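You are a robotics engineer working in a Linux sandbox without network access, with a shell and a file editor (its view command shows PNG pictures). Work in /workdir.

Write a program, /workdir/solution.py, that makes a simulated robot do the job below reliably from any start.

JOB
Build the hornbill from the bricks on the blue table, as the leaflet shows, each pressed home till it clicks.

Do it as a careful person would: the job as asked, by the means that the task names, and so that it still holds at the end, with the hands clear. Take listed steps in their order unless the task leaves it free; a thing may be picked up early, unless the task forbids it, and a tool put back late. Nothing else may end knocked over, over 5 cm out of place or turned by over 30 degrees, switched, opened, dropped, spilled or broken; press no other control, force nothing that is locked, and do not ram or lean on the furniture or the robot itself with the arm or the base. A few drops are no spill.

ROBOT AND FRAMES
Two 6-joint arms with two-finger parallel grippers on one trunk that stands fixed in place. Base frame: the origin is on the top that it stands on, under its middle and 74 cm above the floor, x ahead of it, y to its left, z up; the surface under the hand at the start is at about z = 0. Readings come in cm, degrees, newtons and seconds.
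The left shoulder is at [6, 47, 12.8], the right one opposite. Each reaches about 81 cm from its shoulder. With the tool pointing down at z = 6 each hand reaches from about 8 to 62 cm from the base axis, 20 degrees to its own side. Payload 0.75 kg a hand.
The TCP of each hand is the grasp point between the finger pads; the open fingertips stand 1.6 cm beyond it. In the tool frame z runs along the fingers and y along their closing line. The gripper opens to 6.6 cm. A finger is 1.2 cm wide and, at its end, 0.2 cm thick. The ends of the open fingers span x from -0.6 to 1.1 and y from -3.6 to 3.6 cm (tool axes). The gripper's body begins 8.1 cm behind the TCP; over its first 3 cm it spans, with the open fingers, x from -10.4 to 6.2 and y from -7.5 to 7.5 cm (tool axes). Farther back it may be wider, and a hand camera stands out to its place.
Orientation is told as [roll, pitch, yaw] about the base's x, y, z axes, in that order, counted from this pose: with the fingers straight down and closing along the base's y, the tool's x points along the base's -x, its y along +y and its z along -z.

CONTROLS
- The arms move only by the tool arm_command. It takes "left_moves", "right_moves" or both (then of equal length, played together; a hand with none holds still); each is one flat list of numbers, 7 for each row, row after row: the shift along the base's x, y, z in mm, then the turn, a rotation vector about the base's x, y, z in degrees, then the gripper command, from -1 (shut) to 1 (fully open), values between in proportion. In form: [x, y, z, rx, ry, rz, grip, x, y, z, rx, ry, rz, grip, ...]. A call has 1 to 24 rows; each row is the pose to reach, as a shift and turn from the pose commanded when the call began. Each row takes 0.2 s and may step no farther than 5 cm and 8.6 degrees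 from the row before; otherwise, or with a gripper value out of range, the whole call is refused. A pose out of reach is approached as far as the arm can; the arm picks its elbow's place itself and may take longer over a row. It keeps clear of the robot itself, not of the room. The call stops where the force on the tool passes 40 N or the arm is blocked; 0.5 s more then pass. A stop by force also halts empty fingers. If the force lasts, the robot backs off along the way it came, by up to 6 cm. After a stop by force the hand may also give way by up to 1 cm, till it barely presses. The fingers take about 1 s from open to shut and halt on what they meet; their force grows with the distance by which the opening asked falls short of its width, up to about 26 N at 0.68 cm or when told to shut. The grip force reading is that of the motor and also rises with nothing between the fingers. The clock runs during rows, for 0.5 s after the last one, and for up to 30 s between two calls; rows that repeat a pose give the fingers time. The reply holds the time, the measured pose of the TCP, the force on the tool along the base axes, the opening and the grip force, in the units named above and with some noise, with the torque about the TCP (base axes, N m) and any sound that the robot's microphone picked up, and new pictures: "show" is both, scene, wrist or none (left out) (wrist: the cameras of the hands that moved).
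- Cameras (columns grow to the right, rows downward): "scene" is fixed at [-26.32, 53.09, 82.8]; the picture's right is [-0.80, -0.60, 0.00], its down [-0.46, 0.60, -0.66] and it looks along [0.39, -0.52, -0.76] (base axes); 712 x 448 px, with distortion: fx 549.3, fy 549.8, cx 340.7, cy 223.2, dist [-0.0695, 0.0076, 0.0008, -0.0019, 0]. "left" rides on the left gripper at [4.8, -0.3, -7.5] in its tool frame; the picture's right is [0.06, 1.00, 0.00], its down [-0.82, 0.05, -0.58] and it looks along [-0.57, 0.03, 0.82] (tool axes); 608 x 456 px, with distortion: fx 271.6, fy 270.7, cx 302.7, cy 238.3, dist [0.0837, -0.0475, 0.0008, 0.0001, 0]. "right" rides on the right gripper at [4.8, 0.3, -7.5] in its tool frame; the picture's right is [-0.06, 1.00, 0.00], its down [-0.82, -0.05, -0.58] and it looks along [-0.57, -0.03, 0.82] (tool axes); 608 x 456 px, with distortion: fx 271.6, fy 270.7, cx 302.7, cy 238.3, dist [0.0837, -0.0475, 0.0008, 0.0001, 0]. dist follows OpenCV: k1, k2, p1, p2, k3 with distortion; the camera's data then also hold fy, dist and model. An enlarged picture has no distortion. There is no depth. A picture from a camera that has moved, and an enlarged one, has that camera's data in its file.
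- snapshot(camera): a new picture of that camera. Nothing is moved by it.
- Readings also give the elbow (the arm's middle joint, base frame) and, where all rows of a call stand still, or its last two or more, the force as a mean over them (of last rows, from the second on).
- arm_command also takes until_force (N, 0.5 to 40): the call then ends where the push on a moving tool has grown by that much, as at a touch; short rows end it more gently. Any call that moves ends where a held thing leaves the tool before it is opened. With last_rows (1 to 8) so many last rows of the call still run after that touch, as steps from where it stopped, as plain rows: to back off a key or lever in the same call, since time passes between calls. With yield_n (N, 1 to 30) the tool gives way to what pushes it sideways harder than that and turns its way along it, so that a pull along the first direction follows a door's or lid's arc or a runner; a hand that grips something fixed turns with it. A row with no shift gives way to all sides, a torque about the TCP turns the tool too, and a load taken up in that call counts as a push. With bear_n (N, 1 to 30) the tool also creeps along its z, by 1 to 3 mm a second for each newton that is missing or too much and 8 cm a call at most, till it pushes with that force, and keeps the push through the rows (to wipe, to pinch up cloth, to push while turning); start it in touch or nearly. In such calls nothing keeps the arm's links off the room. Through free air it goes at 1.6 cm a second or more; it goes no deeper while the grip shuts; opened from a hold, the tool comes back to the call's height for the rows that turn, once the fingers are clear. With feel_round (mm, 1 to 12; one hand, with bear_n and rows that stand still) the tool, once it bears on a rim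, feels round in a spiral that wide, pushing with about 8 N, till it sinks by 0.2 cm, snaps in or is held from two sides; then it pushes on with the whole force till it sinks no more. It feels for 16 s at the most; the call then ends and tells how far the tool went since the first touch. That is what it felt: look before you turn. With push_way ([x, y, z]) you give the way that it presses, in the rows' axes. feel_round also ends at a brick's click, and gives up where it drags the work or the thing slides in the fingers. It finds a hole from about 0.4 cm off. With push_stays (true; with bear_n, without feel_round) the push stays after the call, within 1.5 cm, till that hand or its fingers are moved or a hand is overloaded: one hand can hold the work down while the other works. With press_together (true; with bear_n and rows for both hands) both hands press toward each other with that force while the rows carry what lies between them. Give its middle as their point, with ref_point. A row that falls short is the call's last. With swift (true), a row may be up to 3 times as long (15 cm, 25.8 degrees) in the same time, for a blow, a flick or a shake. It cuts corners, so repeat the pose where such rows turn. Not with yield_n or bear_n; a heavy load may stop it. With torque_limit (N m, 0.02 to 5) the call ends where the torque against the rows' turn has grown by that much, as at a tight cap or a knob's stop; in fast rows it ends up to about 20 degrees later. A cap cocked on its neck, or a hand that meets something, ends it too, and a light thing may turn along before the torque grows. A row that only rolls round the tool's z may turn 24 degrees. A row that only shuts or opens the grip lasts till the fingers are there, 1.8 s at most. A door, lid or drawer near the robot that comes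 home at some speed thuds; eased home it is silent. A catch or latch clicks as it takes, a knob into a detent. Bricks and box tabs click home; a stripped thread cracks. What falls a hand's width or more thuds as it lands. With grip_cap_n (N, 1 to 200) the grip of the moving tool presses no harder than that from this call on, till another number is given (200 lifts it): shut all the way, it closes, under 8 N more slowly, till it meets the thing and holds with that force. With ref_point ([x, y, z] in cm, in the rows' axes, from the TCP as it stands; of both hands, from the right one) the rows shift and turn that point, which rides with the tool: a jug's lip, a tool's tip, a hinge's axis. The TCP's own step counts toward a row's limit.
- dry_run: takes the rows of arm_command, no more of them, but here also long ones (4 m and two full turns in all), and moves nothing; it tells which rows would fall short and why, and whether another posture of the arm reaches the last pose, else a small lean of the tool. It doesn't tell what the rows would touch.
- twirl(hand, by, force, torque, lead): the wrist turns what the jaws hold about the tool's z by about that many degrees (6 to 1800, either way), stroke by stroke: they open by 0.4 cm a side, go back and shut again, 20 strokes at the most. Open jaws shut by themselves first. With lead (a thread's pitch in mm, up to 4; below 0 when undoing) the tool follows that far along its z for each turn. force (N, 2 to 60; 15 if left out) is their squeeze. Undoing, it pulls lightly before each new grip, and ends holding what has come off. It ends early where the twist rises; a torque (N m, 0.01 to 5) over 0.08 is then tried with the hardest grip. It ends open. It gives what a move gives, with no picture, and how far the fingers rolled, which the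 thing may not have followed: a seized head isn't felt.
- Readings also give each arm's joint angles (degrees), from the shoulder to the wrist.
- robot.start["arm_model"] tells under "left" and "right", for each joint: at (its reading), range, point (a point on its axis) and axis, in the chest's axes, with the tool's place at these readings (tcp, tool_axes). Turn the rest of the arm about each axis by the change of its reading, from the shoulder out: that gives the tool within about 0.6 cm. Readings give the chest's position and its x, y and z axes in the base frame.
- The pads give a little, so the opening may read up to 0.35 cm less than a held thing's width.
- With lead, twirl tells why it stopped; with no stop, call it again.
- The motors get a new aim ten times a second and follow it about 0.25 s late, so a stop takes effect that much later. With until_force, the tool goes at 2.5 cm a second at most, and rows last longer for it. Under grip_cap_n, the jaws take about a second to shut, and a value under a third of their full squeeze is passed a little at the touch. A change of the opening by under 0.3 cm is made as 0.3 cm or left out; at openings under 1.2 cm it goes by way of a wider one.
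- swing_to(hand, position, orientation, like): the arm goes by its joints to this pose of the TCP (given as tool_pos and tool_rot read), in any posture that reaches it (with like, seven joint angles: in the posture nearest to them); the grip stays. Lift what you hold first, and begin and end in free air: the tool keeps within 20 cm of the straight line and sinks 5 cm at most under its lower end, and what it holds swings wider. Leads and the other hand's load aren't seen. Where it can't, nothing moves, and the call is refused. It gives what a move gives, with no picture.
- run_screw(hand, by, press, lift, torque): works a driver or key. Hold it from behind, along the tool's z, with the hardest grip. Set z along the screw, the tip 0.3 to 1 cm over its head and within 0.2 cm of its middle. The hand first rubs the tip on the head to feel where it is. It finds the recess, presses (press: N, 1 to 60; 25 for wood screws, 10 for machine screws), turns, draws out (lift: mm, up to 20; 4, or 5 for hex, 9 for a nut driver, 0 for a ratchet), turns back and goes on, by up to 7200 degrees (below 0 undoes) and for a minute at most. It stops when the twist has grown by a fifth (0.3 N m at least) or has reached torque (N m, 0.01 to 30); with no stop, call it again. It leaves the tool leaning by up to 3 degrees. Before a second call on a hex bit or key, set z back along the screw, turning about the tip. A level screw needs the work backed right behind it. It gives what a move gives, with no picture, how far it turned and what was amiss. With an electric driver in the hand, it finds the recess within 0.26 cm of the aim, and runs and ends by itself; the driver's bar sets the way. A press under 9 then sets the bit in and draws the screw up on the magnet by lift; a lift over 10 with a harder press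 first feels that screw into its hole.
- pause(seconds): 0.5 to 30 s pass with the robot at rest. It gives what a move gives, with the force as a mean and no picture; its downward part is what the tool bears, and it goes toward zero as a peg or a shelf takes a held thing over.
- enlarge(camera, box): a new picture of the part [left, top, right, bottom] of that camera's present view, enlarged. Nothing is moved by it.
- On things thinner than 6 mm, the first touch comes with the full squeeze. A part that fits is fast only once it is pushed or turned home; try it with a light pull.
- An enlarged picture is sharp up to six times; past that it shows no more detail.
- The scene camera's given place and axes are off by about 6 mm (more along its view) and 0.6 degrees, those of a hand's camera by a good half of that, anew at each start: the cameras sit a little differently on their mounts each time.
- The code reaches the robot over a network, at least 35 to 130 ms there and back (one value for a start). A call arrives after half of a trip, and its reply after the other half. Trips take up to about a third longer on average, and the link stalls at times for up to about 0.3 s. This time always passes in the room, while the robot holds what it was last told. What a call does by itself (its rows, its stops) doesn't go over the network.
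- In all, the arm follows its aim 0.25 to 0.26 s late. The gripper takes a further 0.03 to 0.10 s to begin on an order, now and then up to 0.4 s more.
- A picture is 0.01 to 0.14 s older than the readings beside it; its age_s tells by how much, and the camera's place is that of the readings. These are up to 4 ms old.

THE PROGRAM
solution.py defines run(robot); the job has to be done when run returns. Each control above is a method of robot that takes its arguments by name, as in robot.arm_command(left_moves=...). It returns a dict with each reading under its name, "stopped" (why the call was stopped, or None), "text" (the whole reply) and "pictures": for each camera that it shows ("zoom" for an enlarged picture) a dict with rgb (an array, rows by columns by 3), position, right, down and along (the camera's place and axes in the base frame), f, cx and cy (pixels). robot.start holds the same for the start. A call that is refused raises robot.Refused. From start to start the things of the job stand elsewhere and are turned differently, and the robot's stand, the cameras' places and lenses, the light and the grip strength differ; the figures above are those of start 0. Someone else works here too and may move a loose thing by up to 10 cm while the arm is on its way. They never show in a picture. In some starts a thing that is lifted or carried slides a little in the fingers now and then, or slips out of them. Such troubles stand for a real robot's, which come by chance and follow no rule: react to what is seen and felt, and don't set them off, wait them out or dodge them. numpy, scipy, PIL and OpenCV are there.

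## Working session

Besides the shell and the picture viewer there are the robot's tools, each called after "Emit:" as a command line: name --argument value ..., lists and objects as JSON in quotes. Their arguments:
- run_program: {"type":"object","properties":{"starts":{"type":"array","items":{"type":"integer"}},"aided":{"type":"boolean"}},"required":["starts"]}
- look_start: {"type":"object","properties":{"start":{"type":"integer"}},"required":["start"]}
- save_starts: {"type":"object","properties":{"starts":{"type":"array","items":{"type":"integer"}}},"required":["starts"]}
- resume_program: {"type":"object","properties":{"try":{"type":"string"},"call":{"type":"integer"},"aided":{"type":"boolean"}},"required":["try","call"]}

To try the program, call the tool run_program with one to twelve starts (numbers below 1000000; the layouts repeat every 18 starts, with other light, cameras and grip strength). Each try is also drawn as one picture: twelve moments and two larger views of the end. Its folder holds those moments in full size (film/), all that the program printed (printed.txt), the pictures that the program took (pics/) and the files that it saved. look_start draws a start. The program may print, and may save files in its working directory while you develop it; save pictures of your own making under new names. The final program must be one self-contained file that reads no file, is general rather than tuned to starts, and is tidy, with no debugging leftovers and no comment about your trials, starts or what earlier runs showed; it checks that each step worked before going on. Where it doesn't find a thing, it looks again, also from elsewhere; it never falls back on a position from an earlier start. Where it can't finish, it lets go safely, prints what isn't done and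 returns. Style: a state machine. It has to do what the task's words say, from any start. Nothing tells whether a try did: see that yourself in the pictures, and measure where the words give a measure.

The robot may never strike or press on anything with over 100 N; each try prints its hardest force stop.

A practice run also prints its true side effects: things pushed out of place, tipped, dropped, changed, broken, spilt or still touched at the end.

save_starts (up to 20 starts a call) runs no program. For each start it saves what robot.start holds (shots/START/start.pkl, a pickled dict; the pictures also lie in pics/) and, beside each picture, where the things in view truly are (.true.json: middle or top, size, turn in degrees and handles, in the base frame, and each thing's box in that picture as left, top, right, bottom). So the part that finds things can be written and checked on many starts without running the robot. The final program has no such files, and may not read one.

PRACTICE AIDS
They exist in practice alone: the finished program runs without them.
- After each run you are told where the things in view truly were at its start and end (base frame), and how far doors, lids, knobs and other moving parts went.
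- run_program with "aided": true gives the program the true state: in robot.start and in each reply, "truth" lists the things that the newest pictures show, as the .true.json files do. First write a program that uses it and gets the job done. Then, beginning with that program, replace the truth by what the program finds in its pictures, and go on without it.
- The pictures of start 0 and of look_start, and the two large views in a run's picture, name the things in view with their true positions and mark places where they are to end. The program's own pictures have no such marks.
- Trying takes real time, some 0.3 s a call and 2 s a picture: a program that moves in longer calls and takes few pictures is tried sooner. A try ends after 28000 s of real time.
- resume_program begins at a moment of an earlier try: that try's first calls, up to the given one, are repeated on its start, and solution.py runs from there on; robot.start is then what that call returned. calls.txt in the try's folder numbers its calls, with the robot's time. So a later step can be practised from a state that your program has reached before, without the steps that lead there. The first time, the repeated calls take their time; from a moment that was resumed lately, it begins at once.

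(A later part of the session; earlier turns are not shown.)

Emit:
run_program --starts '[143,144,145,146,147,148,149,150,151,152,153,154]'

```text
start 143: the program ran to its end; ended at 879 s after 677 calls; force stops 0; side effects: none; picture: runs/039_start143/film.png
truly, at the start (base frame, cm): green base plate middle [30.5, -4.0, 0.5], turned -45.0 degrees; brown two-by-four brick middle [18.4, -33.0, 1.2], turned -101.0 degrees; white two-by-two sloped brick middle [7.6, 3.9, 1.2], turned -104.0 degrees; white two-by-three brick middle [29.9, -19.1, 1.2], turned 11.0 degrees; black two-by-two sloped brick middle [29.7, 16.3, 1.2], turned -173.0 degrees; black two-by-two brick middle [11.1, 30.9, 1.2], turned -47.0 degrees; black two-by-two sloped brick middle [3.7, 9.5, 1.2], turned -66.0 degrees; black two-by-two brick middle [24.5, -33.0, 1.2], turned -138.0 degrees; yellow two-by-three sloped brick middle [3.5, -20.9, 1.2], turned -65.0 degrees; red two-by-two sloped brick middle [19.4, 7.2, 1.2], turned 97.0 degrees; leaflet middle [53.8, -6.5, 13.3], turned -95.0 degrees
truly, at the end (base frame, cm): green base plate middle [28.8, -7.3, 0.5], turned -42.0 degrees; brown two-by-four brick middle [28.8, -7.3, 1.8], turned -42.0 degrees; white two-by-two sloped brick middle [32.3, -10.5, 1.8], turned -42.0 degrees; white two-by-three brick middle [28.2, -6.8, 3.7], turned 138.0 degrees; black two-by-two sloped brick middle [31.1, -9.4, 3.7], turned -42.0 degrees; black two-by-two brick middle [28.8, -7.3, 7.6], turned -132.0 degrees; black two-by-two sloped brick middle [29.9, -8.4, 5.7], turned -42.0 degrees; yellow two-by-three sloped brick middle [25.8, -4.6, 7.6], turned 138.0 degrees; red two-by-two sloped brick middle [27.6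, -6.2, 9.5], turned -42.0 degrees
The hornbill is built.
real 1006 cpu 109 strokes 45 halts 0

start 144: the program ran to its end; ended at 728 s after 519 calls; force stops 0; side effects: none; picture: runs/039_start144/film.png
truly, at the start (base frame, cm): green base plate middle [28.7, -2.1, 0.5], turned -145.0 degrees; brown two-by-four brick middle [38.6, -30.2, 1.2], turned -21.0 degrees; white two-by-two sloped brick middle [1.9, -10.5, 1.2], turned -38.0 degrees; white two-by-three brick middle [12.4, -9.3, 1.2], turned -148.0 degrees; black two-by-two sloped brick middle [9.3, 9.8, 1.2], turned -13.0 degrees; black two-by-two brick middle [2.1, 28.0, 1.2], turned 93.0 degrees; black two-by-two sloped brick middle [20.7, 30.6, 1.2], turned 0.0 degrees; black two-by-two brick middle [22.6, -25.5, 1.2], turned 52.0 degrees; yellow two-by-three sloped brick middle [28.3, 13.9, 1.2], turned -34.0 degrees; red two-by-two sloped brick middle [17.3, 1.5, 1.2], turned -65.0 degrees; leaflet middle [55.6, -4.7, 13.3], turned -90.0 degrees
truly, at the end (base frame, cm): green base plate middle [27.3, -0.4, 0.5], turned -142.0 degrees; brown two-by-four brick middle [27.3, -0.4, 1.8], turned -142.0 degrees; white two-by-two sloped brick middle [23.5, -3.4, 1.8], turned -142.0 degrees; white two-by-three brick middle [27.9, 0.1, 3.7], turned -142.0 degrees; black two-by-two sloped brick middle [26.0, -1.4, 5.7], turned -142.0 degrees; black two-by-two brick middle [27.3, -0.4, 7.6], turned -52.0 degrees; black two-by-two sloped brick middle [24.7, -2.4, 3.7], turned -142.0 degrees; black two-by-two brick middle [28.5, 0.6, 5.7], turned 38.0 degrees; yellow two-by-three sloped brick middle [30.4, 2.0, 7.6], turned 38.0 degrees; red two-by-two sloped brick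 middle [28.5, 0.6, 9.5], turned -142.0 degrees
The hornbill is built.
real 908 cpu 90 strokes 55 halts 0

start 145: the program ran to its end; ended at 868 s after 609 calls; force stops 0; side effects: none; picture: runs/039_start145/film.png
truly, at the start (base frame, cm): green base plate middle [13.9, 6.8, 0.5], turned 102.0 degrees; brown two-by-four brick middle [22.2, 23.3, 1.2], turned -127.0 degrees; white two-by-two sloped brick middle [11.4, -31.8, 1.2], turned -163.0 degrees; white two-by-three brick middle [9.4, 18.9, 1.2], turned 134.0 degrees; black two-by-two sloped brick middle [33.9, -1.9, 1.2], turned -150.0 degrees; black two-by-two brick middle [16.8, -26.4, 1.2], turned 176.0 degrees; black two-by-two sloped brick middle [11.7, -20.7, 1.2], turned 10.0 degrees; black two-by-two brick middle [18.1, -12.5, 1.2], turned -133.0 degrees; yellow two-by-three sloped brick middle [14.1, 31.3, 1.2], turned -25.0 degrees; red two-by-two sloped brick middle [6.7, -11.5, 1.2], turned 49.0 degrees
truly, at the end (base frame, cm): green base plate middle [12.9, 9.8, 0.5], turned 100.0 degrees; brown two-by-four brick middle [12.9, 9.8, 1.8], turned 100.0 degrees; white two-by-two sloped brick middle [13.7, 5.1, 1.8], turned -80.0 degrees; white two-by-three brick middle [12.7, 10.6, 3.7], turned -80.0 degrees; black two-by-two sloped brick middle [13.1, 8.2, 5.7], turned -80.0 degrees; black two-by-two brick middle [12.6, 11.4, 5.7], turned 100.0 degrees; black two-by-two sloped brick middle [13.4, 6.7, 3.7], turned -80.0 degrees; black two-by-two brick middle [12.9, 9.8, 7.6], turned 100.0 degrees; yellow two-by-three sloped brick middle [12.2, 13.8, 7.6], turned 100.0 degrees; red two-by-two sloped brick middle [12.6, 11.4, 9.5], turned -80.0 degrees
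The hornbill is built.
real 924 cpu 78 strokes 47 halts 0

start 146: the program ran to its end; ended at 695 s after 471 calls; force stops 0; side effects: none; picture: runs/039_start146/film.png
truly, at the start (base frame, cm): green base plate middle [16.0, 3.5, 0.5], turned -17.0 degrees; brown two-by-four brick middle [36.9, -30.4, 1.2], turned 65.0 degrees; white two-by-two sloped brick middle [28.5, 4.2, 1.2], turned 105.0 degrees; white two-by-three brick middle [4.4, -11.1, 1.2], turned 144.0 degrees; black two-by-two sloped brick middle [27.3, 18.8, 1.2], turned 77.0 degrees; black two-by-two brick middle [33.1, 13.9, 1.2], turned -66.0 degrees; black two-by-two sloped brick middle [27.4, -4.6, 1.2], turned 38.0 degrees; black two-by-two brick middle [34.5, -10.5, 1.2], turned -108.0 degrees; yellow two-by-three sloped brick middle [18.7, -21.2, 1.2], turned 89.0 degrees; red two-by-two sloped brick middle [9.3, 19.7, 1.2], turned 140.0 degrees; leaflet middle [53.6, -14.6, 13.3], turned -91.0 degrees
truly, at the end (base frame, cm): green base plate middle [13.8, 5.4, 0.5], turned -14.0 degrees; brown two-by-four brick middle [13.8, 5.4, 1.8], turned 166.0 degrees; white two-by-two sloped brick middle [18.4, 4.2, 1.8], turned -14.0 degrees; white two-by-three brick middle [13.0, 5.6, 3.7], turned -14.0 degrees; black two-by-two sloped brick middle [15.3, 5.0, 5.7], turned -14.0 degrees; black two-by-two brick middle [13.8, 5.4, 7.6], turned -104.0 degrees; black two-by-two sloped brick middle [16.9, 4.6, 3.7], turned -14.0 degrees; black two-by-two brick middle [12.2, 5.8, 5.7], turned -14.0 degrees; yellow two-by-three sloped brick middle [9.9, 6.3, 7.6], turned 166.0 degrees; red two-by-two sloped brick middle [12.2, 5.8, 9.5], turned -14.0 degrees
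The hornbill is built.
real 810 cpu 80 strokes 57 halts 0

start 147: the program ran to its end; ended at 757 s after 546 calls; force stops 0; side effects: none; picture: runs/039_start147/film.png
truly, at the start (base frame, cm): green base plate middle [19.3, 4.5, 0.5], turned 37.0 degrees; brown two-by-four brick middle [14.0, -22.7, 1.2], turned -155.0 degrees; white two-by-two sloped brick middle [8.4, -6.8, 1.2], turned -141.0 degrees; white two-by-three brick middle [24.7, -7.7, 1.2], turned 99.0 degrees; black two-by-two sloped brick middle [4.9, 34.1, 1.2], turned 54.0 degrees; black two-by-two brick middle [7.1, 9.4, 1.2], turned 59.0 degrees; black two-by-two sloped brick middle [34.1, 16.4, 1.2], turned -147.0 degrees; black two-by-two brick middle [3.5, -27.0, 1.2], turned 142.0 degrees; yellow two-by-three sloped brick middle [18.6, -32.3, 1.2], turned 48.0 degrees; red two-by-two sloped brick middle [-1.8, 11.7, 1.2], turned 72.0 degrees; leaflet middle [45.8, -10.6, 13.3], turned -86.0 degrees
truly, at the end (base frame, cm): green base plate middle [19.0, 5.7, 0.5], turned 37.0 degrees; brown two-by-four brick middle [19.0, 5.7, 1.8], turned 37.0 degrees; white two-by-two sloped brick middle [15.1, 2.8, 1.8], turned -143.0 degrees; white two-by-three brick middle [19.6, 6.2, 3.7], turned 37.0 degrees; black two-by-two sloped brick middle [17.7, 4.7, 5.7], turned -143.0 degrees; black two-by-two brick middle [19.0, 5.7, 7.6], turned -143.0 degrees; black two-by-two sloped brick middle [16.4, 3.7, 3.7], turned -143.0 degrees; black two-by-two brick middle [20.2, 6.6, 5.7], turned 127.0 degrees; yellow two-by-three sloped brick middle [22.1, 8.1, 7.6], turned 37.0 degrees; red two-by-two sloped brick middle [20.2, 6.7, 9.5], turned -143.0 degrees
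The hornbill is built.
real 858 cpu 86 strokes 52 halts 0

start 148: the program ran to its end; ended at 872 s after 873 calls; force stops 0; side effects: none; picture: runs/039_start148/film.png
truly, at the start (base frame, cm): green base plate middle [22.9, -11.5, 0.5], turned -110.0 degrees; brown two-by-four brick middle [33.6, -15.6, 1.2], turned 72.0 degrees; white two-by-two sloped brick middle [29.8, 1.0, 1.2], turned -139.0 degrees; white two-by-three brick middle [27.7, -40.0, 1.2], turned 31.0 degrees; black two-by-two sloped brick middle [19.0, 11.2, 1.2], turned 5.0 degrees; black two-by-two brick middle [22.1, 2.0, 1.2], turned 145.0 degrees; black two-by-two sloped brick middle [30.4, 12.0, 1.2], turned -51.0 degrees; black two-by-two brick middle [21.6, -33.0, 1.2], turned -25.0 degrees; yellow two-by-three sloped brick middle [5.1, -11.1, 1.2], turned 15.0 degrees; red two-by-two sloped brick middle [8.0, 26.3, 1.2], turned 12.0 degrees; leaflet middle [50.2, -4.7, 13.3], turned -90.0 degrees
truly, at the end (base frame, cm): green base plate middle [24.5, -39.7, 0.5], turned -139.0 degrees; brown two-by-four brick middle [24.5, -39.7, 1.8], turned 41.0 degrees; white two-by-two sloped brick middle [20.8, -42.9, 1.8], turned -139.0 degrees; white two-by-three brick middle [25.1, -39.2, 3.7], turned 41.0 degrees; black two-by-two sloped brick middle [22.0, -41.8, 3.7], turned -139.0 degrees; black two-by-two brick middle [25.7, -38.7, 5.7], turned 131.0 degrees; black two-by-two sloped brick middle [23.3, -40.8, 5.7], turned -139.0 degrees; black two-by-two brick middle [24.5, -39.7, 7.6], turned -49.0 degrees; yellow two-by-three sloped brick middle [28.8, -35.7, 2.2], turned 43.0 degrees; red two-by-two sloped brick middle [8.0, 26.3, 1.2],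 turned 12.0 degrees
Not done: the yellow 2x3 slope took too many tries. Still to go on: yellow 2x3 slope, red 2x2 slope
real 994 cpu 118 strokes 38 halts 0

start 149: the program ran to its end; ended at 736 s after 534 calls; force stops 0; side effects: none; picture: runs/039_start149/film.png
truly, at the start (base frame, cm): green base plate middle [21.8, 6.4, 0.5], turned -114.0 degrees; brown two-by-four brick middle [14.9, -12.9, 1.2], turned 94.0 degrees; white two-by-two sloped brick middle [22.7, 27.1, 1.2], turned -150.0 degrees; white two-by-three brick middle [22.9, -12.0, 1.2], turned 101.0 degrees; black two-by-two sloped brick middle [19.1, 36.3, 1.2], turned -96.0 degrees; black two-by-two brick middle [9.9, 19.3, 1.2], turned 33.0 degrees; black two-by-two sloped brick middle [34.1, 22.0, 1.2], turned -171.0 degrees; black two-by-two brick middle [-0.7, -10.0, 1.2], turned -118.0 degrees; yellow two-by-three sloped brick middle [33.6, -26.0, 1.2], turned -117.0 degrees; red two-by-two sloped brick middle [9.5, 24.9, 1.2], turned 96.0 degrees; leaflet middle [53.6, 2.6, 13.3], turned -86.0 degrees
truly, at the end (base frame, cm): green base plate middle [21.3, 9.7, 0.5], turned -118.0 degrees; brown two-by-four brick middle [21.3, 9.7, 1.8], turned 62.0 degrees; white two-by-two sloped brick middle [19.0, 5.4, 1.8], turned -118.0 degrees; white two-by-three brick middle [21.7, 10.4, 3.7], turned -118.0 degrees; black two-by-two sloped brick middle [20.5, 8.3, 5.7], turned -118.0 degrees; black two-by-two brick middle [22.0, 11.1, 5.7], turned 152.0 degrees; black two-by-two sloped brick middle [19.8, 6.9, 3.7], turned -118.0 degrees; black two-by-two brick middle [21.3, 9.7, 7.6], turned 61.0 degrees; yellow two-by-three sloped brick middle [23.2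, 13.2, 7.6], turned 61.0 degrees; red two-by-two sloped brick middle [22.0, 11.1, 9.5], turned -119.0 degrees
The hornbill is built.
real 805 cpu 59 strokes 39 halts 0

start 150: the program ran to its end; ended at 619 s after 456 calls; force stops 0; side effects: none; picture: runs/039_start150/film.png
truly, at the start (base frame, cm): green base plate middle [29.8, -4.7, 0.5], turned -10.0 degrees; brown two-by-four brick middle [22.2, -36.5, 1.2], turned 127.0 degrees; white two-by-two sloped brick middle [34.4, -16.2, 1.2], turned 95.0 degrees; white two-by-three brick middle [26.3, -21.0, 1.2], turned -166.0 degrees; black two-by-two sloped brick middle [27.8, 26.4, 1.2], turned 126.0 degrees; black two-by-two brick middle [24.4, 7.9, 1.2], turned -43.0 degrees; black two-by-two sloped brick middle [15.6, -6.8, 1.2], turned 20.0 degrees; black two-by-two brick middle [17.9, 2.3, 1.2], turned 107.0 degrees; yellow two-by-three sloped brick middle [13.7, -26.9, 1.2], turned -11.0 degrees; red two-by-two sloped brick middle [8.6, -10.8, 1.2], turned -117.0 degrees; leaflet middle [53.6, -11.5, 13.3], turned -99.0 degrees
truly, at the end (base frame, cm): green base plate middle [28.5, -7.4, 0.5], turned -5.0 degrees; brown two-by-four brick middle [28.5, -7.4, 1.8], turned 175.0 degrees; white two-by-two sloped brick middle [33.3, -7.8, 1.8], turned -5.0 degrees; white two-by-three brick middle [27.7, -7.4, 3.7], turned -4.0 degrees; black two-by-two sloped brick middle [30.1, -7.6, 5.7], turned -4.0 degrees; black two-by-two brick middle [28.5, -7.4, 7.6], turned -94.0 degrees; black two-by-two sloped brick middle [31.7, -7.7, 3.7], turned -5.0 degrees; black two-by-two brick middle [26.9, -7.3, 5.7], turned -94.0 degrees; yellow two-by-three sloped brick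 middle [24.6, -7.1, 7.6], turned 176.0 degrees; red two-by-two sloped brick middle [26.9, -7.3, 9.5], turned -4.0 degrees
The hornbill is built.
real 699 cpu 61 strokes 38 halts 0

start 151: the program ran to its end; ended at 767 s after 537 calls; force stops 1, the hardest at 40 N; side effects: none; picture: runs/039_start151/film.png
truly, at the start (base frame, cm): green base plate middle [17.3, -11.1, 0.5], turned -125.0 degrees; brown two-by-four brick middle [34.5, -17.2, 1.2], turned -148.0 degrees; white two-by-two sloped brick middle [39.4, 5.8, 1.2], turned 105.0 degrees; white two-by-three brick middle [29.3, -5.6, 1.2], turned 16.0 degrees; black two-by-two sloped brick middle [35.4, 29.0, 1.2], turned -127.0 degrees; black two-by-two brick middle [35.7, 11.3, 1.2], turned 169.0 degrees; black two-by-two sloped brick middle [17.9, 2.7, 1.2], turned 85.0 degrees; black two-by-two brick middle [34.7, -26.0, 1.2], turned 156.0 degrees; yellow two-by-three sloped brick middle [3.1, -19.7, 1.2], turned 138.0 degrees; red two-by-two sloped brick middle [32.8, 16.8, 1.2], turned 159.0 degrees; leaflet middle [61.9, 5.3, 13.3], turned -88.0 degrees
truly, at the end (base frame, cm): green base plate middle [16.0, -14.4, 0.5], turned -125.0 degrees; brown two-by-four brick middle [16.0, -14.4, 1.8], turned -125.0 degrees; white two-by-two sloped brick middle [13.3, -18.3, 1.8], turned -125.0 degrees; white two-by-three brick middle [16.5, -13.8, 3.7], turned 55.0 degrees; black two-by-two sloped brick middle [15.1, -15.7, 5.7], turned -125.0 degrees; black two-by-two brick middle [16.0, -14.4, 7.6], turned -35.0 degrees; black two-by-two sloped brick middle [14.2, -17.0, 3.7], turned -125.0 degrees; black two-by-two brick middle [16.9, -13.1, 5.7], turned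 145.0 degrees; yellow two-by-three sloped brick middle [18.3, -11.1, 7.6], turned 55.0 degrees; red two-by-two sloped brick middle [16.9, -13.1, 9.5], turned -125.0 degrees
The hornbill is built.
real 840 cpu 63 strokes 44 halts 0

start 152: the program ran to its end; ended at 770 s after 557 calls; force stops 0; side effects: none; picture: runs/039_start152/film.png
truly, at the start (base frame, cm): green base plate middle [26.1, 9.5, 0.5], turned -88.0 degrees; brown two-by-four brick middle [24.6, -31.7, 1.2], turned -32.0 degrees; white two-by-two sloped brick middle [21.9, 26.1, 1.2], turned -47.0 degrees; white two-by-three brick middle [12.4, -0.4, 1.2], turned -135.0 degrees; black two-by-two sloped brick middle [21.0, -9.9, 1.2], turned 126.0 degrees; black two-by-two brick middle [33.2, 19.6, 1.2], turned 144.0 degrees; black two-by-two sloped brick middle [35.2, 31.8, 1.2], turned -102.0 degrees; black two-by-two brick middle [36.7, -32.9, 1.2], turned 104.0 degrees; yellow two-by-three sloped brick middle [26.4, -23.0, 1.2], turned -98.0 degrees; red two-by-two sloped brick middle [14.2, 14.3, 1.2], turned 3.0 degrees; leaflet middle [58.9, 2.0, 13.3], turned -78.0 degrees
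truly, at the end (base frame, cm): green base plate middle [24.2, 12.0, 0.5], turned -89.0 degrees; brown two-by-four brick middle [24.2, 12.0, 1.8], turned -89.0 degrees; white two-by-two sloped brick middle [24.3, 7.2, 1.8], turned -89.0 degrees; white two-by-three brick middle [24.2, 12.8, 3.7], turned -89.0 degrees; black two-by-two sloped brick middle [24.2, 10.4, 5.7], turned -89.0 degrees; black two-by-two brick middle [24.2, 13.6, 5.7], turned -179.0 degrees; black two-by-two sloped brick middle [24.3, 8.8, 3.7], turned -89.0 degrees; black two-by-two brick middle [24.2, 12.0, 7.6], turned 1.0 degrees; yellow two-by-three sloped brick middle [24.1, 16.0, 7.6], turned 91.0 degrees; red two-by-two sloped brick middle [24.2, 13.6, 9.5], turned -89.0 degrees
The hornbill is built.
real 875 cpu 71 strokes 48 halts 0

start 153: the program ran to its end; ended at 743 s after 537 calls; force stops 3, the hardest at 42 N; side effects: none; picture: runs/039_start153/film.png
truly, at the start (base frame, cm): green base plate middle [39.3, -6.1, 0.5], turned 123.0 degrees; brown two-by-four brick middle [23.3, -19.8, 1.2], turned 108.0 degrees; white two-by-two sloped brick middle [17.4, -0.4, 1.2], turned -141.0 degrees; white two-by-three brick middle [40.1, -23.0, 1.2], turned 174.0 degrees; black two-by-two sloped brick middle [19.1, 8.4, 1.2], turned -75.0 degrees; black two-by-two brick middle [26.2, 12.7, 1.2], turned 8.0 degrees; black two-by-two sloped brick middle [27.2, -3.1, 1.2], turned -95.0 degrees; black two-by-two brick middle [18.3, -29.1, 1.2], turned -126.0 degrees; yellow two-by-three sloped brick middle [28.8, 2.4, 1.2], turned 178.0 degrees; red two-by-two sloped brick middle [32.6, 25.1, 1.2], turned 73.0 degrees; leaflet middle [62.2, 6.5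, 13.3], turned -92.0 degrees
truly, at the end (base frame, cm): green base plate middle [36.1, -9.0, 0.5], turned 128.0 degrees; brown two-by-four brick middle [36.1, -9.0, 1.8], turned 128.0 degrees; white two-by-two sloped brick middle [39.0, -12.8, 1.8], turned -52.0 degrees; white two-by-three brick middle [35.6, -8.4, 3.7], turned 128.0 degrees; black two-by-two brick middle [36.0, -9.0, 7.6], turned -52.0 degrees; black two-by-two sloped brick middle [38.0, -11.5, 3.7], turned -52.0 degrees; yellow two-by-three sloped brick middle [33.6, -5.8, 7.6], turned 128.0 degrees; red two-by-two sloped brick middle [35.1, -7.7, 9.5], turned -52.0 degrees
The hornbill is built.
real 822 cpu 62 strokes 54 halts 0

start 154: the program ran to its end; ended at 877 s after 629 calls; force stops 0; side effects: none; picture: runs/039_start154/film.png
truly, at the start (base frame, cm): green base plate middle [19.1, -8.2, 0.5], turned 20.0 degrees; brown two-by-four brick middle [19.5, -29.4, 1.2], turned 45.0 degrees; white two-by-two sloped brick middle [29.1, 2.8, 1.2], turned -97.0 degrees; white two-by-three brick middle [38.6, 0.1, 1.2], turned -76.0 degrees; black two-by-two sloped brick middle [32.3, 24.2, 1.2], turned 45.0 degrees; black two-by-two brick middle [24.4, 43.4, 1.2], turned -76.0 degrees; black two-by-two sloped brick middle [29.7, 9.1, 1.2], turned 31.0 degrees; black two-by-two brick middle [21.6, 15.0, 1.2], turned -44.0 degrees; yellow two-by-three sloped brick middle [16.6, 1.7, 1.2], turned -174.0 degrees; red two-by-two sloped brick middle [24.5, 27.6, 1.2], turned -41.0 degrees; leaflet middle [58.0, 10.0, 13.3], turned -85.0 degrees
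truly, at the end (base frame, cm): green base plate middle [17.7, -12.0, 0.5], turned 21.0 degrees; white two-by-two sloped brick middle [13.2, -13.7, 1.8], turned -159.0 degrees; white two-by-three brick middle [18.5, -11.7, 3.7], turned -159.0 degrees; black two-by-two sloped brick middle [16.2, -12.6, 5.7], turned -159.0 degrees; black two-by-two brick middle [17.7, -12.0, 7.6], turned 111.0 degrees; black two-by-two sloped brick middle [14.7, -13.2, 3.7], turned -159.0 degrees; black two-by-two brick middle [19.2, -11.5, 5.7], turned -69.0 degrees; yellow two-by-three sloped brick middle [21.5, -10.6, 7.6], turned 21.0 degrees; red two-by-two sloped brick middle [19.2, -11.5, 9.5], turned -159.0 degrees
The hornbill is built.
real 949 cpu 68 strokes 49 halts 0
```

```bash
cd /workdir && python dev/sum.py 39 148 | cut -c1-900; for s in 143 145 151 153 154; do echo == $s; python dev/sum.py 39 $s | cut -c1-400; done
```

```text
[0] step 1: prep SURV@6 <bro2x4b/R 0.50> vm app gr fit... pr click25. H0.76/-0.25 TAMP@99 click30 H0.79/-0.42
[108] step 2: <whi2x2s/R 1.26> app gr fit... pr. H0.81/0.90 NOCLICK TAMP@135 click30 H0.85/0.14
[144] step 3: <whi2x3b/R 0.50> app gr fit.... pr click20. H0.80/0.12 TAMP@176 click30 H0.82/-0.10
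[185] step 4: <bla2x2s/L 4.80> app gr PUT@202 <bla2x2s/R 1.07> app gr fit.... pr. H0.91/0.89 NOCLICK TAMP@245 click30 H0.90/-0.55
[254] step 5: <bla2x2b/R 0.50> app gr fit...... pr click20. H0.84/-0.13 TAMP@290 click30 H0.81/-0.18
[299] step 6: <bla2x2s/L 4.80> app gr PUT@318 <bla2x2s/R 0.80> app gr fit.... pr. H0.78/-0.35 TAMP@361 click30 H0.83/-0.42
[370] step 7: <bla2x2b/R 0.50> app gr fit... pr ! click, pop@393. H0.82/0.09 NOCLICK TAMP@397 click30 H0.80/-0.03
[406] step 8: <yel2x3s/R 6.91> app gr fit... back_off. PUT@432 vm SURV@446 vm app gr app gr app gr app gr app gr app gr app gr app gr app gr app gr app gr app gr app gr app gr app gr app gr app gr app gr app gr app gr app gr app gr app gr app gr app gr app gr app gr app gr app gr app gr app gr app gr app gr app gr app gr app gr app gr
== 143
[0] step 1: prep SURV@7 <bro2x4b/R 0.76> vm app SURV@164 app gr fit.... pr click25. H0.83/-0.26 TAMP@206 click30 H0.85/-0.28
[215] step 2: <whi2x2s/L 6.57> app <whi2x2s/R 3.35> app gr fit.... pr click15. H0.81/0.07 TAMP@263 click30 H0.84/-0.09
[272] step 3: <whi2x3b/R 0.50> app gr fit... pr click20. H0.86/0.14 TAMP@301 click30 H0.85/0.12
[310] step 4: <bla2x2s/L 4.80> app gr PUT@329 <bla2x2s/R 0.90> app gr fit... pr. H0.79/-0.23 NOCLICK TAMP@373 click30 H0.82/-0.79
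[382] step 5: <bla2x2b/R 0.50> app gr fit... pr. H0.89/-0.13 TAMP@409 click30 H0.88/-0.18
[418] step 6: <bla2x2s/L 5.71> app gr PUT@437 <bla2x2s/R 0.80> app gr fit... pr click15. H0.93/-0.49 TAMP@477 click30 H0.92/-0.70
[486] step 7: <bla2x2b/L 5.13> app gr PUT@502 <bla2x2b/R 0.80> app gr fit.... pr. H0.90/-0.53 TAMP@546 click30 H0.89/-0.81
[555] step 8: <yel2x3s/R 1.32> app gr fit.... pr. fit... pr. H0.81/1.56 NOCLICK TAMP@595 click30 H0.83/-0.45
[604] step 9: <red2x2s/L 4.80> app gr PUT@621 <red2x2s/R 0.98> app gr fit.... pr click15. H0.84/-0.44 TAMP@665 click30 H0.86/-0.37
[674] step 10:
== 145
[0] step 1: prep SURV@7 <bro2x4b/L 0.80> vm app gr fit... pr click29. H0.86/0.10 TAMP@58 click30 H0.84/-0.25
[67] step 2: <whi2x2s/R 1.67> vm app gr app gr PUT@112 app gr fit.... pr click15. H0.87/0.35 TAMP@154 click30 H0.89/0.22
[163] step 3: <whi2x3b/L 1.00> vm app gr fit... pr. H0.84/0.38 TAMP@202 click30 H0.84/0.21
[211] step 4: <bla2x2s/R 2.34> vm app gr fit... pr click15. H0.83/-0.15 TAMP@247 click30 H0.87/-0.58
[256] step 5: <bla2x2b/R 4.50> app gr PUT@269 <bla2x2b/L 2.03> vm app gr fit... pr. H0.86/-0.25 NOCLICK TAMP@318 click30 H0.85/-0.41
[327] step 6: <bla2x2s/R 4.17> vm app gr fit..... pr. fit...... pr. H0.81/0.24 NOCLICK TAMP@392 ! click, pop@396 click30 H0.85/-0.75
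[401] step 7: <bla2x2b/R 4.50> app gr PUT@415 <bla2x2b/L 1.95> vm app gr fit.... pr click15. H0.87/-0.29 TAMP@464 click30 H0.87/-0.58
[473] step 8: <yel2x3s/L 0.57> app gr PUT@489 app gr fit... pr click15. H0.83/0.55 TAMP@526 click30 H0.82/0.29
[535] step 9: <red2x2s/R 6.16> app gr PUT@553 <red2x2s/L 1.37> app gr fit... pr. H0.83/1.12 NOCLICK TAMP@597 click30 H0.86/-0.30
[606] step 10:
== 151
[0] step 1: prep SURV@7 <bro2x4b/R 0.50> vm app gr fit..... pr click29. H0.84/-0.24 TAMP@74 click30 H0.84/-0.49
[83] step 2: <whi2x2s/L 5.40> app gr PUT@100 <whi2x2s/R 0.80> app gr fit.... pr. H0.87/1.36 NOCLICK TAMP@144 click30 H0.83/0.36
[153] step 3: <whi2x3b/R 0.50> app gr fit... pr click20. H0.87/0.12 TAMP@182 H0.84/0.19
[191] step 4: <bla2x2s/R 0.50> app gr fit... pr click20. H0.87/-0.51 TAMP@222 click30 H0.85/-0.69
[231] step 5: <bla2x2b/R 0.50> app gr fit... pr. H0.86/0.44 NOCLICK TAMP@261 click30 H0.86/-0.10
[270] step 6: <bla2x2s/L 4.80> app gr PUT@287 <bla2x2s/R 0.94> app gr fit... pr. DROP@332 vm view_seat TAMP@338 click30 H0.83/-0.73
[347] step 7: <bla2x2b/L 4.98> app gr PUT@365 <bla2x2b/R 0.80> app gr fit... pr. H0.80/0.31 NOCLICK TAMP@406 click30 H0.81/-0.82
[415] step 8: <yel2x3s/R 0.50> app gr fit...... pr. H0.83/-0.60 TAMP@451 click30 H0.82/-0.24
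[460] step 9: <red2x2s/L 4.80> app gr PUT@477 <red2x2s/R 0.80> app gr fit..... pr. H0.87/-0.36 TAMP@524 click30 H0.89/-0.42
[533] step 10:
== 153
[0] step 1: prep SURV@7 <bro2x4b/R 0.50> vm app gr fit... pr. H0.89/0.21 NOCLICK TAMP@60 click30 H0.88/-0.46
[69] step 2: <whi2x2s/R 0.50> app gr fit.... pr. H0.85/1.21 NOCLICK TAMP@99 click30 H0.88/0.05
[108] step 3: <whi2x3b/R 0.50> app gr fit.......... pr click20. H0.89/0.02 TAMP@151 click30 H0.90/0.07
[160] step 4: <bla2x2s/R 1.70> app gr fit... pr. H0.82/-0.06 NOCLICK TAMP@190 click30 H0.86/-0.82
[199] step 5: <bla2x2b/R 0.50> app gr fit..... pr. H0.88/-0.15 TAMP@229 click30 H0.87/-0.08
[238] step 6: <bla2x2s/L 5.06> app gr PUT@255 <bla2x2s/R 0.80> app gr fit..... pr. H0.82/-0.15 NOCLICK TAMP@299 click30 H0.87/-0.50
[308] step 7: <bla2x2b/L 4.80> app gr app gr PUT@339 <bla2x2b/R 1.71> app gr fit... pr. fit... pr. H0.90/1.02 NOCLICK TAMP@388 click30 H0.89/-0.93
[397] step 8: <yel2x3s/R 2.08> app gr fit... pr click15. H0.84/0.12 TAMP@427 click30 H0.86/-0.15
[436] step 9: <red2x2s/L 4.80> app gr PUT@453 <red2x2s/R 1.95> app gr fit..... pr ! pop@494. H0.85/-0.11 NOCLICK TAMP@498 H0.85/-0.45 NOCLICK TAMP@510 H0.87/-0.26 NOCLICK TAMP@522 H0.86/-0.37 NOCLICK
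[534] step 10:
== 154
[0] step 1: prep SURV@7 <bro2x4b/R 0.50> vm app gr fit... pr click29. H0.75/-0.29 TAMP@72 click30 H0.78/-0.42
[81] step 2: <whi2x2s/L 4.80> app gr PUT@98 <whi2x2s/R 1.62> app gr fit... pr click15. H0.84/0.43 TAMP@139 click30 H0.85/0.50
[148] step 3: <whi2x3b/L 5.40> app gr PUT@165 <whi2x3b/R 1.60> app gr fit... pr click20. H0.81/0.51 TAMP@205 click30 H0.81/0.36
[214] step 4: <bla2x2s/L 4.80> app gr PUT@231 <bla2x2s/R 2.16> app gr fit..... pr. H0.86/-0.22 NOCLICK TAMP@278 click30 H0.81/-0.85
[287] step 5: <bla2x2b/L 4.80> app gr PUT@304 <bla2x2b/R 1.78> app gr fit... pr. H0.81/1.09 NOCLICK TAMP@344 click30 H0.81/-0.65
[353] step 6: <bla2x2s/L 4.80> app gr PUT@370 <bla2x2s/R 2.02> app gr fit... pr click20. H0.79/-0.33 TAMP@416 click30 H0.81/-0.51
[425] step 7: <bla2x2b/L 4.80> app gr PUT@441 <bla2x2b/R 1.91> app gr fit... pr. fit..... pr. H0.79/0.78 NOCLICK TAMP@498 click30 H0.79/-0.70
[507] step 8: <yel2x3s/R 0.50> app gr fit... pr. fit.... pr. H0.80/-0.64 NOCLICK TAMP@550 click30 H0.81/-0.68
[559] step 9: <red2x2s/L 4.80> app gr PUT@575 <red2x2s/R 0.80> app gr fit... pr. H0.87/0.42 NOCLICK TAMP@617 click30 H0.87/-0.20
[626] step 10:
```

View /workdir/runs/039_start148/film.png

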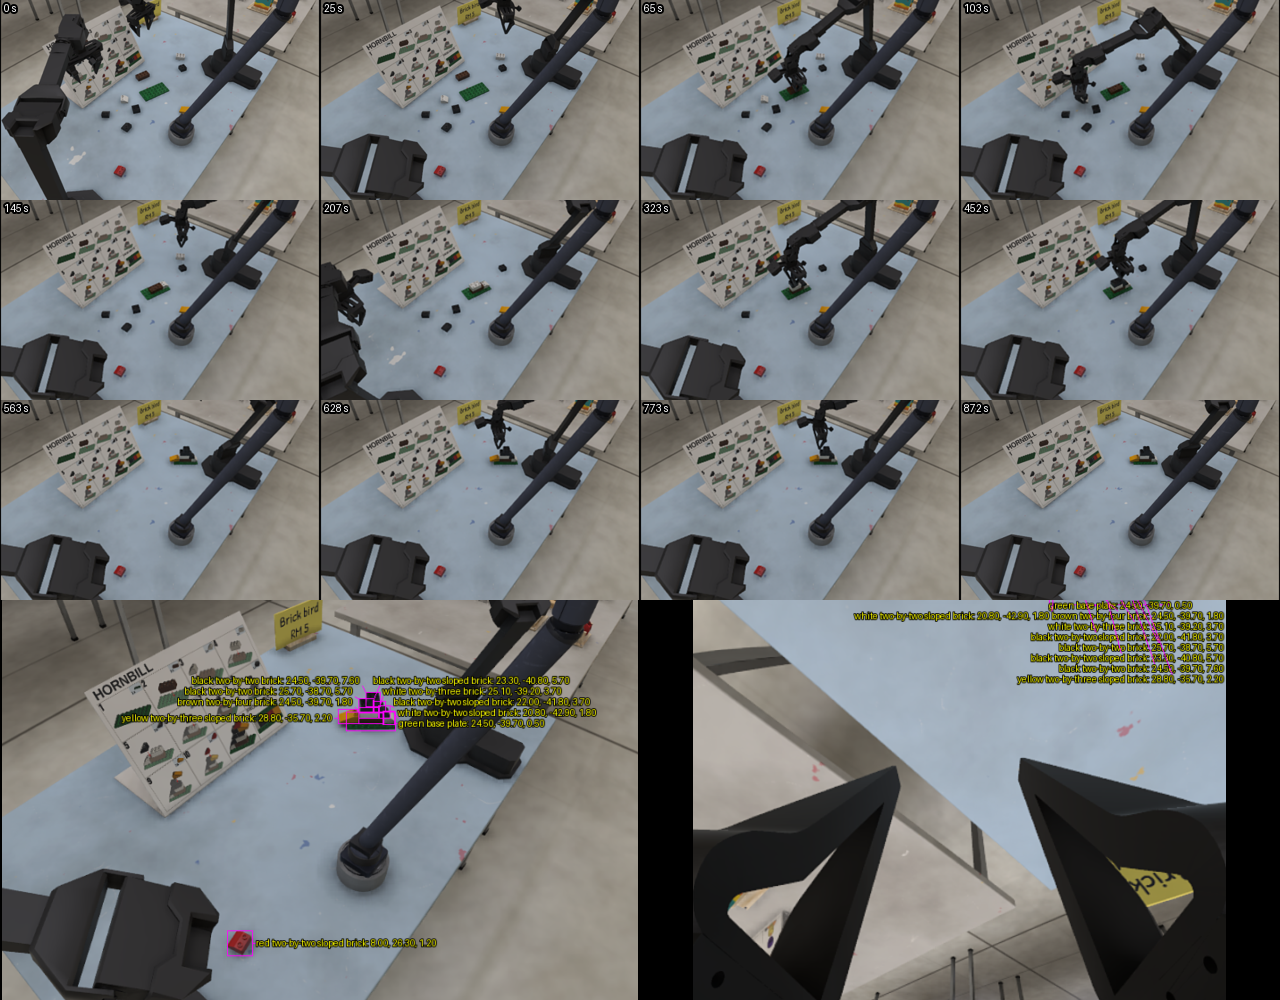

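```bash
cd /workdir && awk '$1>=406 && $1<=485' runs/039_start148/log.txt | cut -c1-200
```

```text
 406   sight 0.80 [-0.13 -0.20 -0.01 0.13 -0.03 0.03]
 406   HOME 0.80 [-0.02 0.04 -0.03] [0.05 -0.41 -0.06] True
 406 state choose right 7
 407 plan yellow 2x3 slope right 6.91 [95.54 36.51 0.90 99.11 13.54 3.54]   
 407 state approach right 7
 411 seen right yellow 2x3 slope [0.00 0.00 0.00] 0.82 [4.68 -11.20 0.07] 13.52 0.72
 411 learn yellow 2x3 slope [1.19 -0.78 -1.13] lean [-2.88 0.65 0.00] -0.24
 411 state choose right 7
 412 plan yellow 2x3 slope right 1.69 [93.76 35.65 0.75 -80.24 0.00 0.00]   
 412 state grasp right 7
 416   sight 0.79 [-0.01 0.00 -0.08 -0.08 -1.08 -0.33]
 416 learn yellow 2x3 slope [-0.09 0.01 -0.33] lean [-1.82 0.49 0.00] -0.13
 416   off [0.14 -0.25 -3.38]
 418   sight 0.77 [0.09 -0.00 -0.02 0.09 -0.23 -0.14]
 418 learn yellow 2x3 slope [0.09 -0.00 -0.14] lean [-1.58 0.56 0.00] -0.11
 418   off [-0.28 0.23 0.04]
 420   sight 0.73 [0.02 0.00 0.01 0.02 0.02 -0.14]
 420 learn yellow 2x3 slope [0.02 0.00 -0.14] lean [-1.60 0.58 0.00] -0.12
 420   off [0.14 0.06 0.01]
 421   gap 3.05
 423   hold 0.68 [0.01 -0.01 0.02 0.27 -0.21 0.07] [-1.30 0.01 0.71]
 423 state deliver right 7
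 423 state fit_on right 7
 426   hold 0.73 [0.00 0.01 -0.01 -0.22 -0.06 -0.03] [-1.30 0.01 0.70]
 426   sight 0.78 [-0.16 0.10 0.13 0.42 0.45 -0.06]
 426   MISS [9.91 2.61 37.19] [1.60 1.04 0.28] F [-0.30 1.60 1.10] lag [-2.19 2.89 -1.22]
 426 learn green base plate [0.10 -0.05 -0.00] lean [-2.21 0.62 0.00] -0.22
 428   hold 0.74 [0.00 -0.00 0.01 0.07 0.22 -0.01] [-1.29 0.01 0.71]
 428   sight 0.78 [0.04 0.01 -0.07 0.05 -0.07 -0.20]
 428   MISS [8.47 0.89 9.69] [-0.22 0.31 -0.04] F [3.60 5.10 -0.10] lag [0.41 2.71 0.25]
 430   hold 0.83 [0.46 0.09 -0.10 -1.11 -29.59 -0.32] [-0.42 -0.07 0.94]
 430   sight 0.78 [-0.12 -0.02 -0.03 0.09 -0.05 0.09]
 430   MISS [-4.93 0.89 4.74] [1.04 -29.78 -0.04] F [1.70 0.80 6.30] lag [-1.23 -0.06 1.45]
 430 state back_off right 7
 432   hold 0.80 [-0.06 -0.11 0.25 2.45 1.50 1.16] [-0.38 -0.00 1.18]
 432   sight 0.55 [0.10 0.39 -0.48 4.21 -1.29 0.38]
 432   row 0.62
 432   MISS [-4.37 -0.26 2.21] [-1.65 -28.27 -0.54] F [-0.60 -0.40 -2.80] lag [-0.57 -4.49 -3.29]
 432 state put_down right 7
 432 spot cost 0.02
 435   hold 0.65 [0.70 0.01 1.37 -1.09 6.82 -0.16] [0.64 -0.00 2.14]
 437   down 0.35 [1.40 2.80 11.90]
 440 state choose right 7
 441 plan yellow 2x3 slope right 0.50 [25.74 22.36 0.75 14.72 0.00 0.00]   
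 441 state view_model right 7
 446   sight 0.04 [0.06 -0.10 0.31 0.53 -0.66 -1.03]
 446   row 0.07
 446 state survey right 7
 451 seen scene green base plate [0.00 0.00 0.00] 0.52 [24.74 -40.27 -0.90] 41.46 0.12
 452 seen scene white 2x3 brick [0.00 0.00 0.00] 0.12 [31.11 56.05 -0.28] -179.55 6.18
 453 seen scene black 2x2 slope [0.00 0.00 0.00] 0.22 [45.47 -20.39 -0.57] 44.72 1.40
 454 seen scene black 2x2 slope [0.00 0.00 0.00] 0.12 [19.95 50.40 0.72] 144.14 0.09
 455 seen scene black 2x2 slope [0.00 0.00 0.00] 0.14 [14.30 25.91 0.56] 2.26 1.30
 456 seen scene black 2x2 slope [0.00 0.00 0.00] 0.15 [35.90 32.91 -0.64] 106.57 3.79
 457 seen scene black 2x2 slope [0.00 0.00 0.00] 0.13 [-3.17 1.95 -0.35] 151.55 1.73
 458 seen scene red 2x2 slope [0.00 0.00 0.00] 0.20 [46.39 -23.57 0.34] 34.11 4.29
 458 state choose right 7
 459 plan yellow 2x3 slope right 6.68 [25.74 22.36 0.75 14.72 0.00 0.00]   
 459 state view_model right 7
 462 seen right green base plate [0.00 0.00 0.00] 0.75 [24.34 -39.21 -0.21] 39.90 0.29
 462 learn green base plate [0.23 0.05 -1.56] lean [-2.38 0.39 0.00] -0.02
 462 state choose right 7
 463 plan yellow 2x3 slope right 6.68 [25.74 22.36 0.75 14.72 0.00 0.00]   
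 463 state approach right 7
 466 seen right yellow 2x3 slope [0.00 0.00 0.00] 0.98 [28.80 -35.41 0.98] 41.47 0.79
 466 learn yellow 2x3 slope [1.78 1.14 1.01] lean [-2.38 0.39 0.00] -0.02
 466 state choose right 7
 467 plan yellow 2x3 slope right 1.06 [26.31 24.47 1.74 15.16 -0.71 -0.34]   
 467 state grasp right 7
 470   sight 0.77 [-0.05 -0.06 0.09 1.42 -1.67 -0.19]
 470 learn yellow 2x3 slope [-0.05 -0.06 -0.19] lean [-2.38 0.39 0.00] -0.02
 470   off [-0.19 -0.03 -3.23]
 472   sight 0.00 [0.00 0.00 -0.00 0.00 -0.00 0.00]
 472   row 0.00
 473 state choose right 7
 474 plan yellow 2x3 slope right 2.07 [26.24 24.37 1.78 15.03 0.70 -2.00]   
 474 state approach right 7
 477 seen right yellow 2x3 slope [0.00 0.00 0.00] 0.79 [28.71 -35.40 1.08] 41.58 3.56
 477 learn yellow 2x3 slope [-0.04 0.07 0.32] lean [-2.38 0.39 0.00] -0.02
 477 state choose right 7
 478 plan yellow 2x3 slope right 2.12 [26.39 24.35 1.75 15.17 1.86 -3.04]   
 478 state grasp right 7
 481   sight 0.98 [0.06 -0.08 -0.06 -0.87 0.89 -0.32]
 481 learn yellow 2x3 slope [0.06 -0.08 -0.32] lean [-2.38 0.39 0.00] -0.02
 481   off [-0.19 0.38 -3.12]
 483   sight 0.00 [0.00 0.00 -0.00 0.00 0.00 -0.00]
 483   row 0.00
 484 state choose right 7
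 485 plan yellow 2x3 slope right 3.52 [26.18 24.38 1.72 15.07 0.97 -2.15]   
 485 state approach right 7
```

```bash
cd /workdir && python dev/replay.py 39/148 v/a.png 4 400 416-450 2>&1 | tail -3
```

```text
(no output)
```

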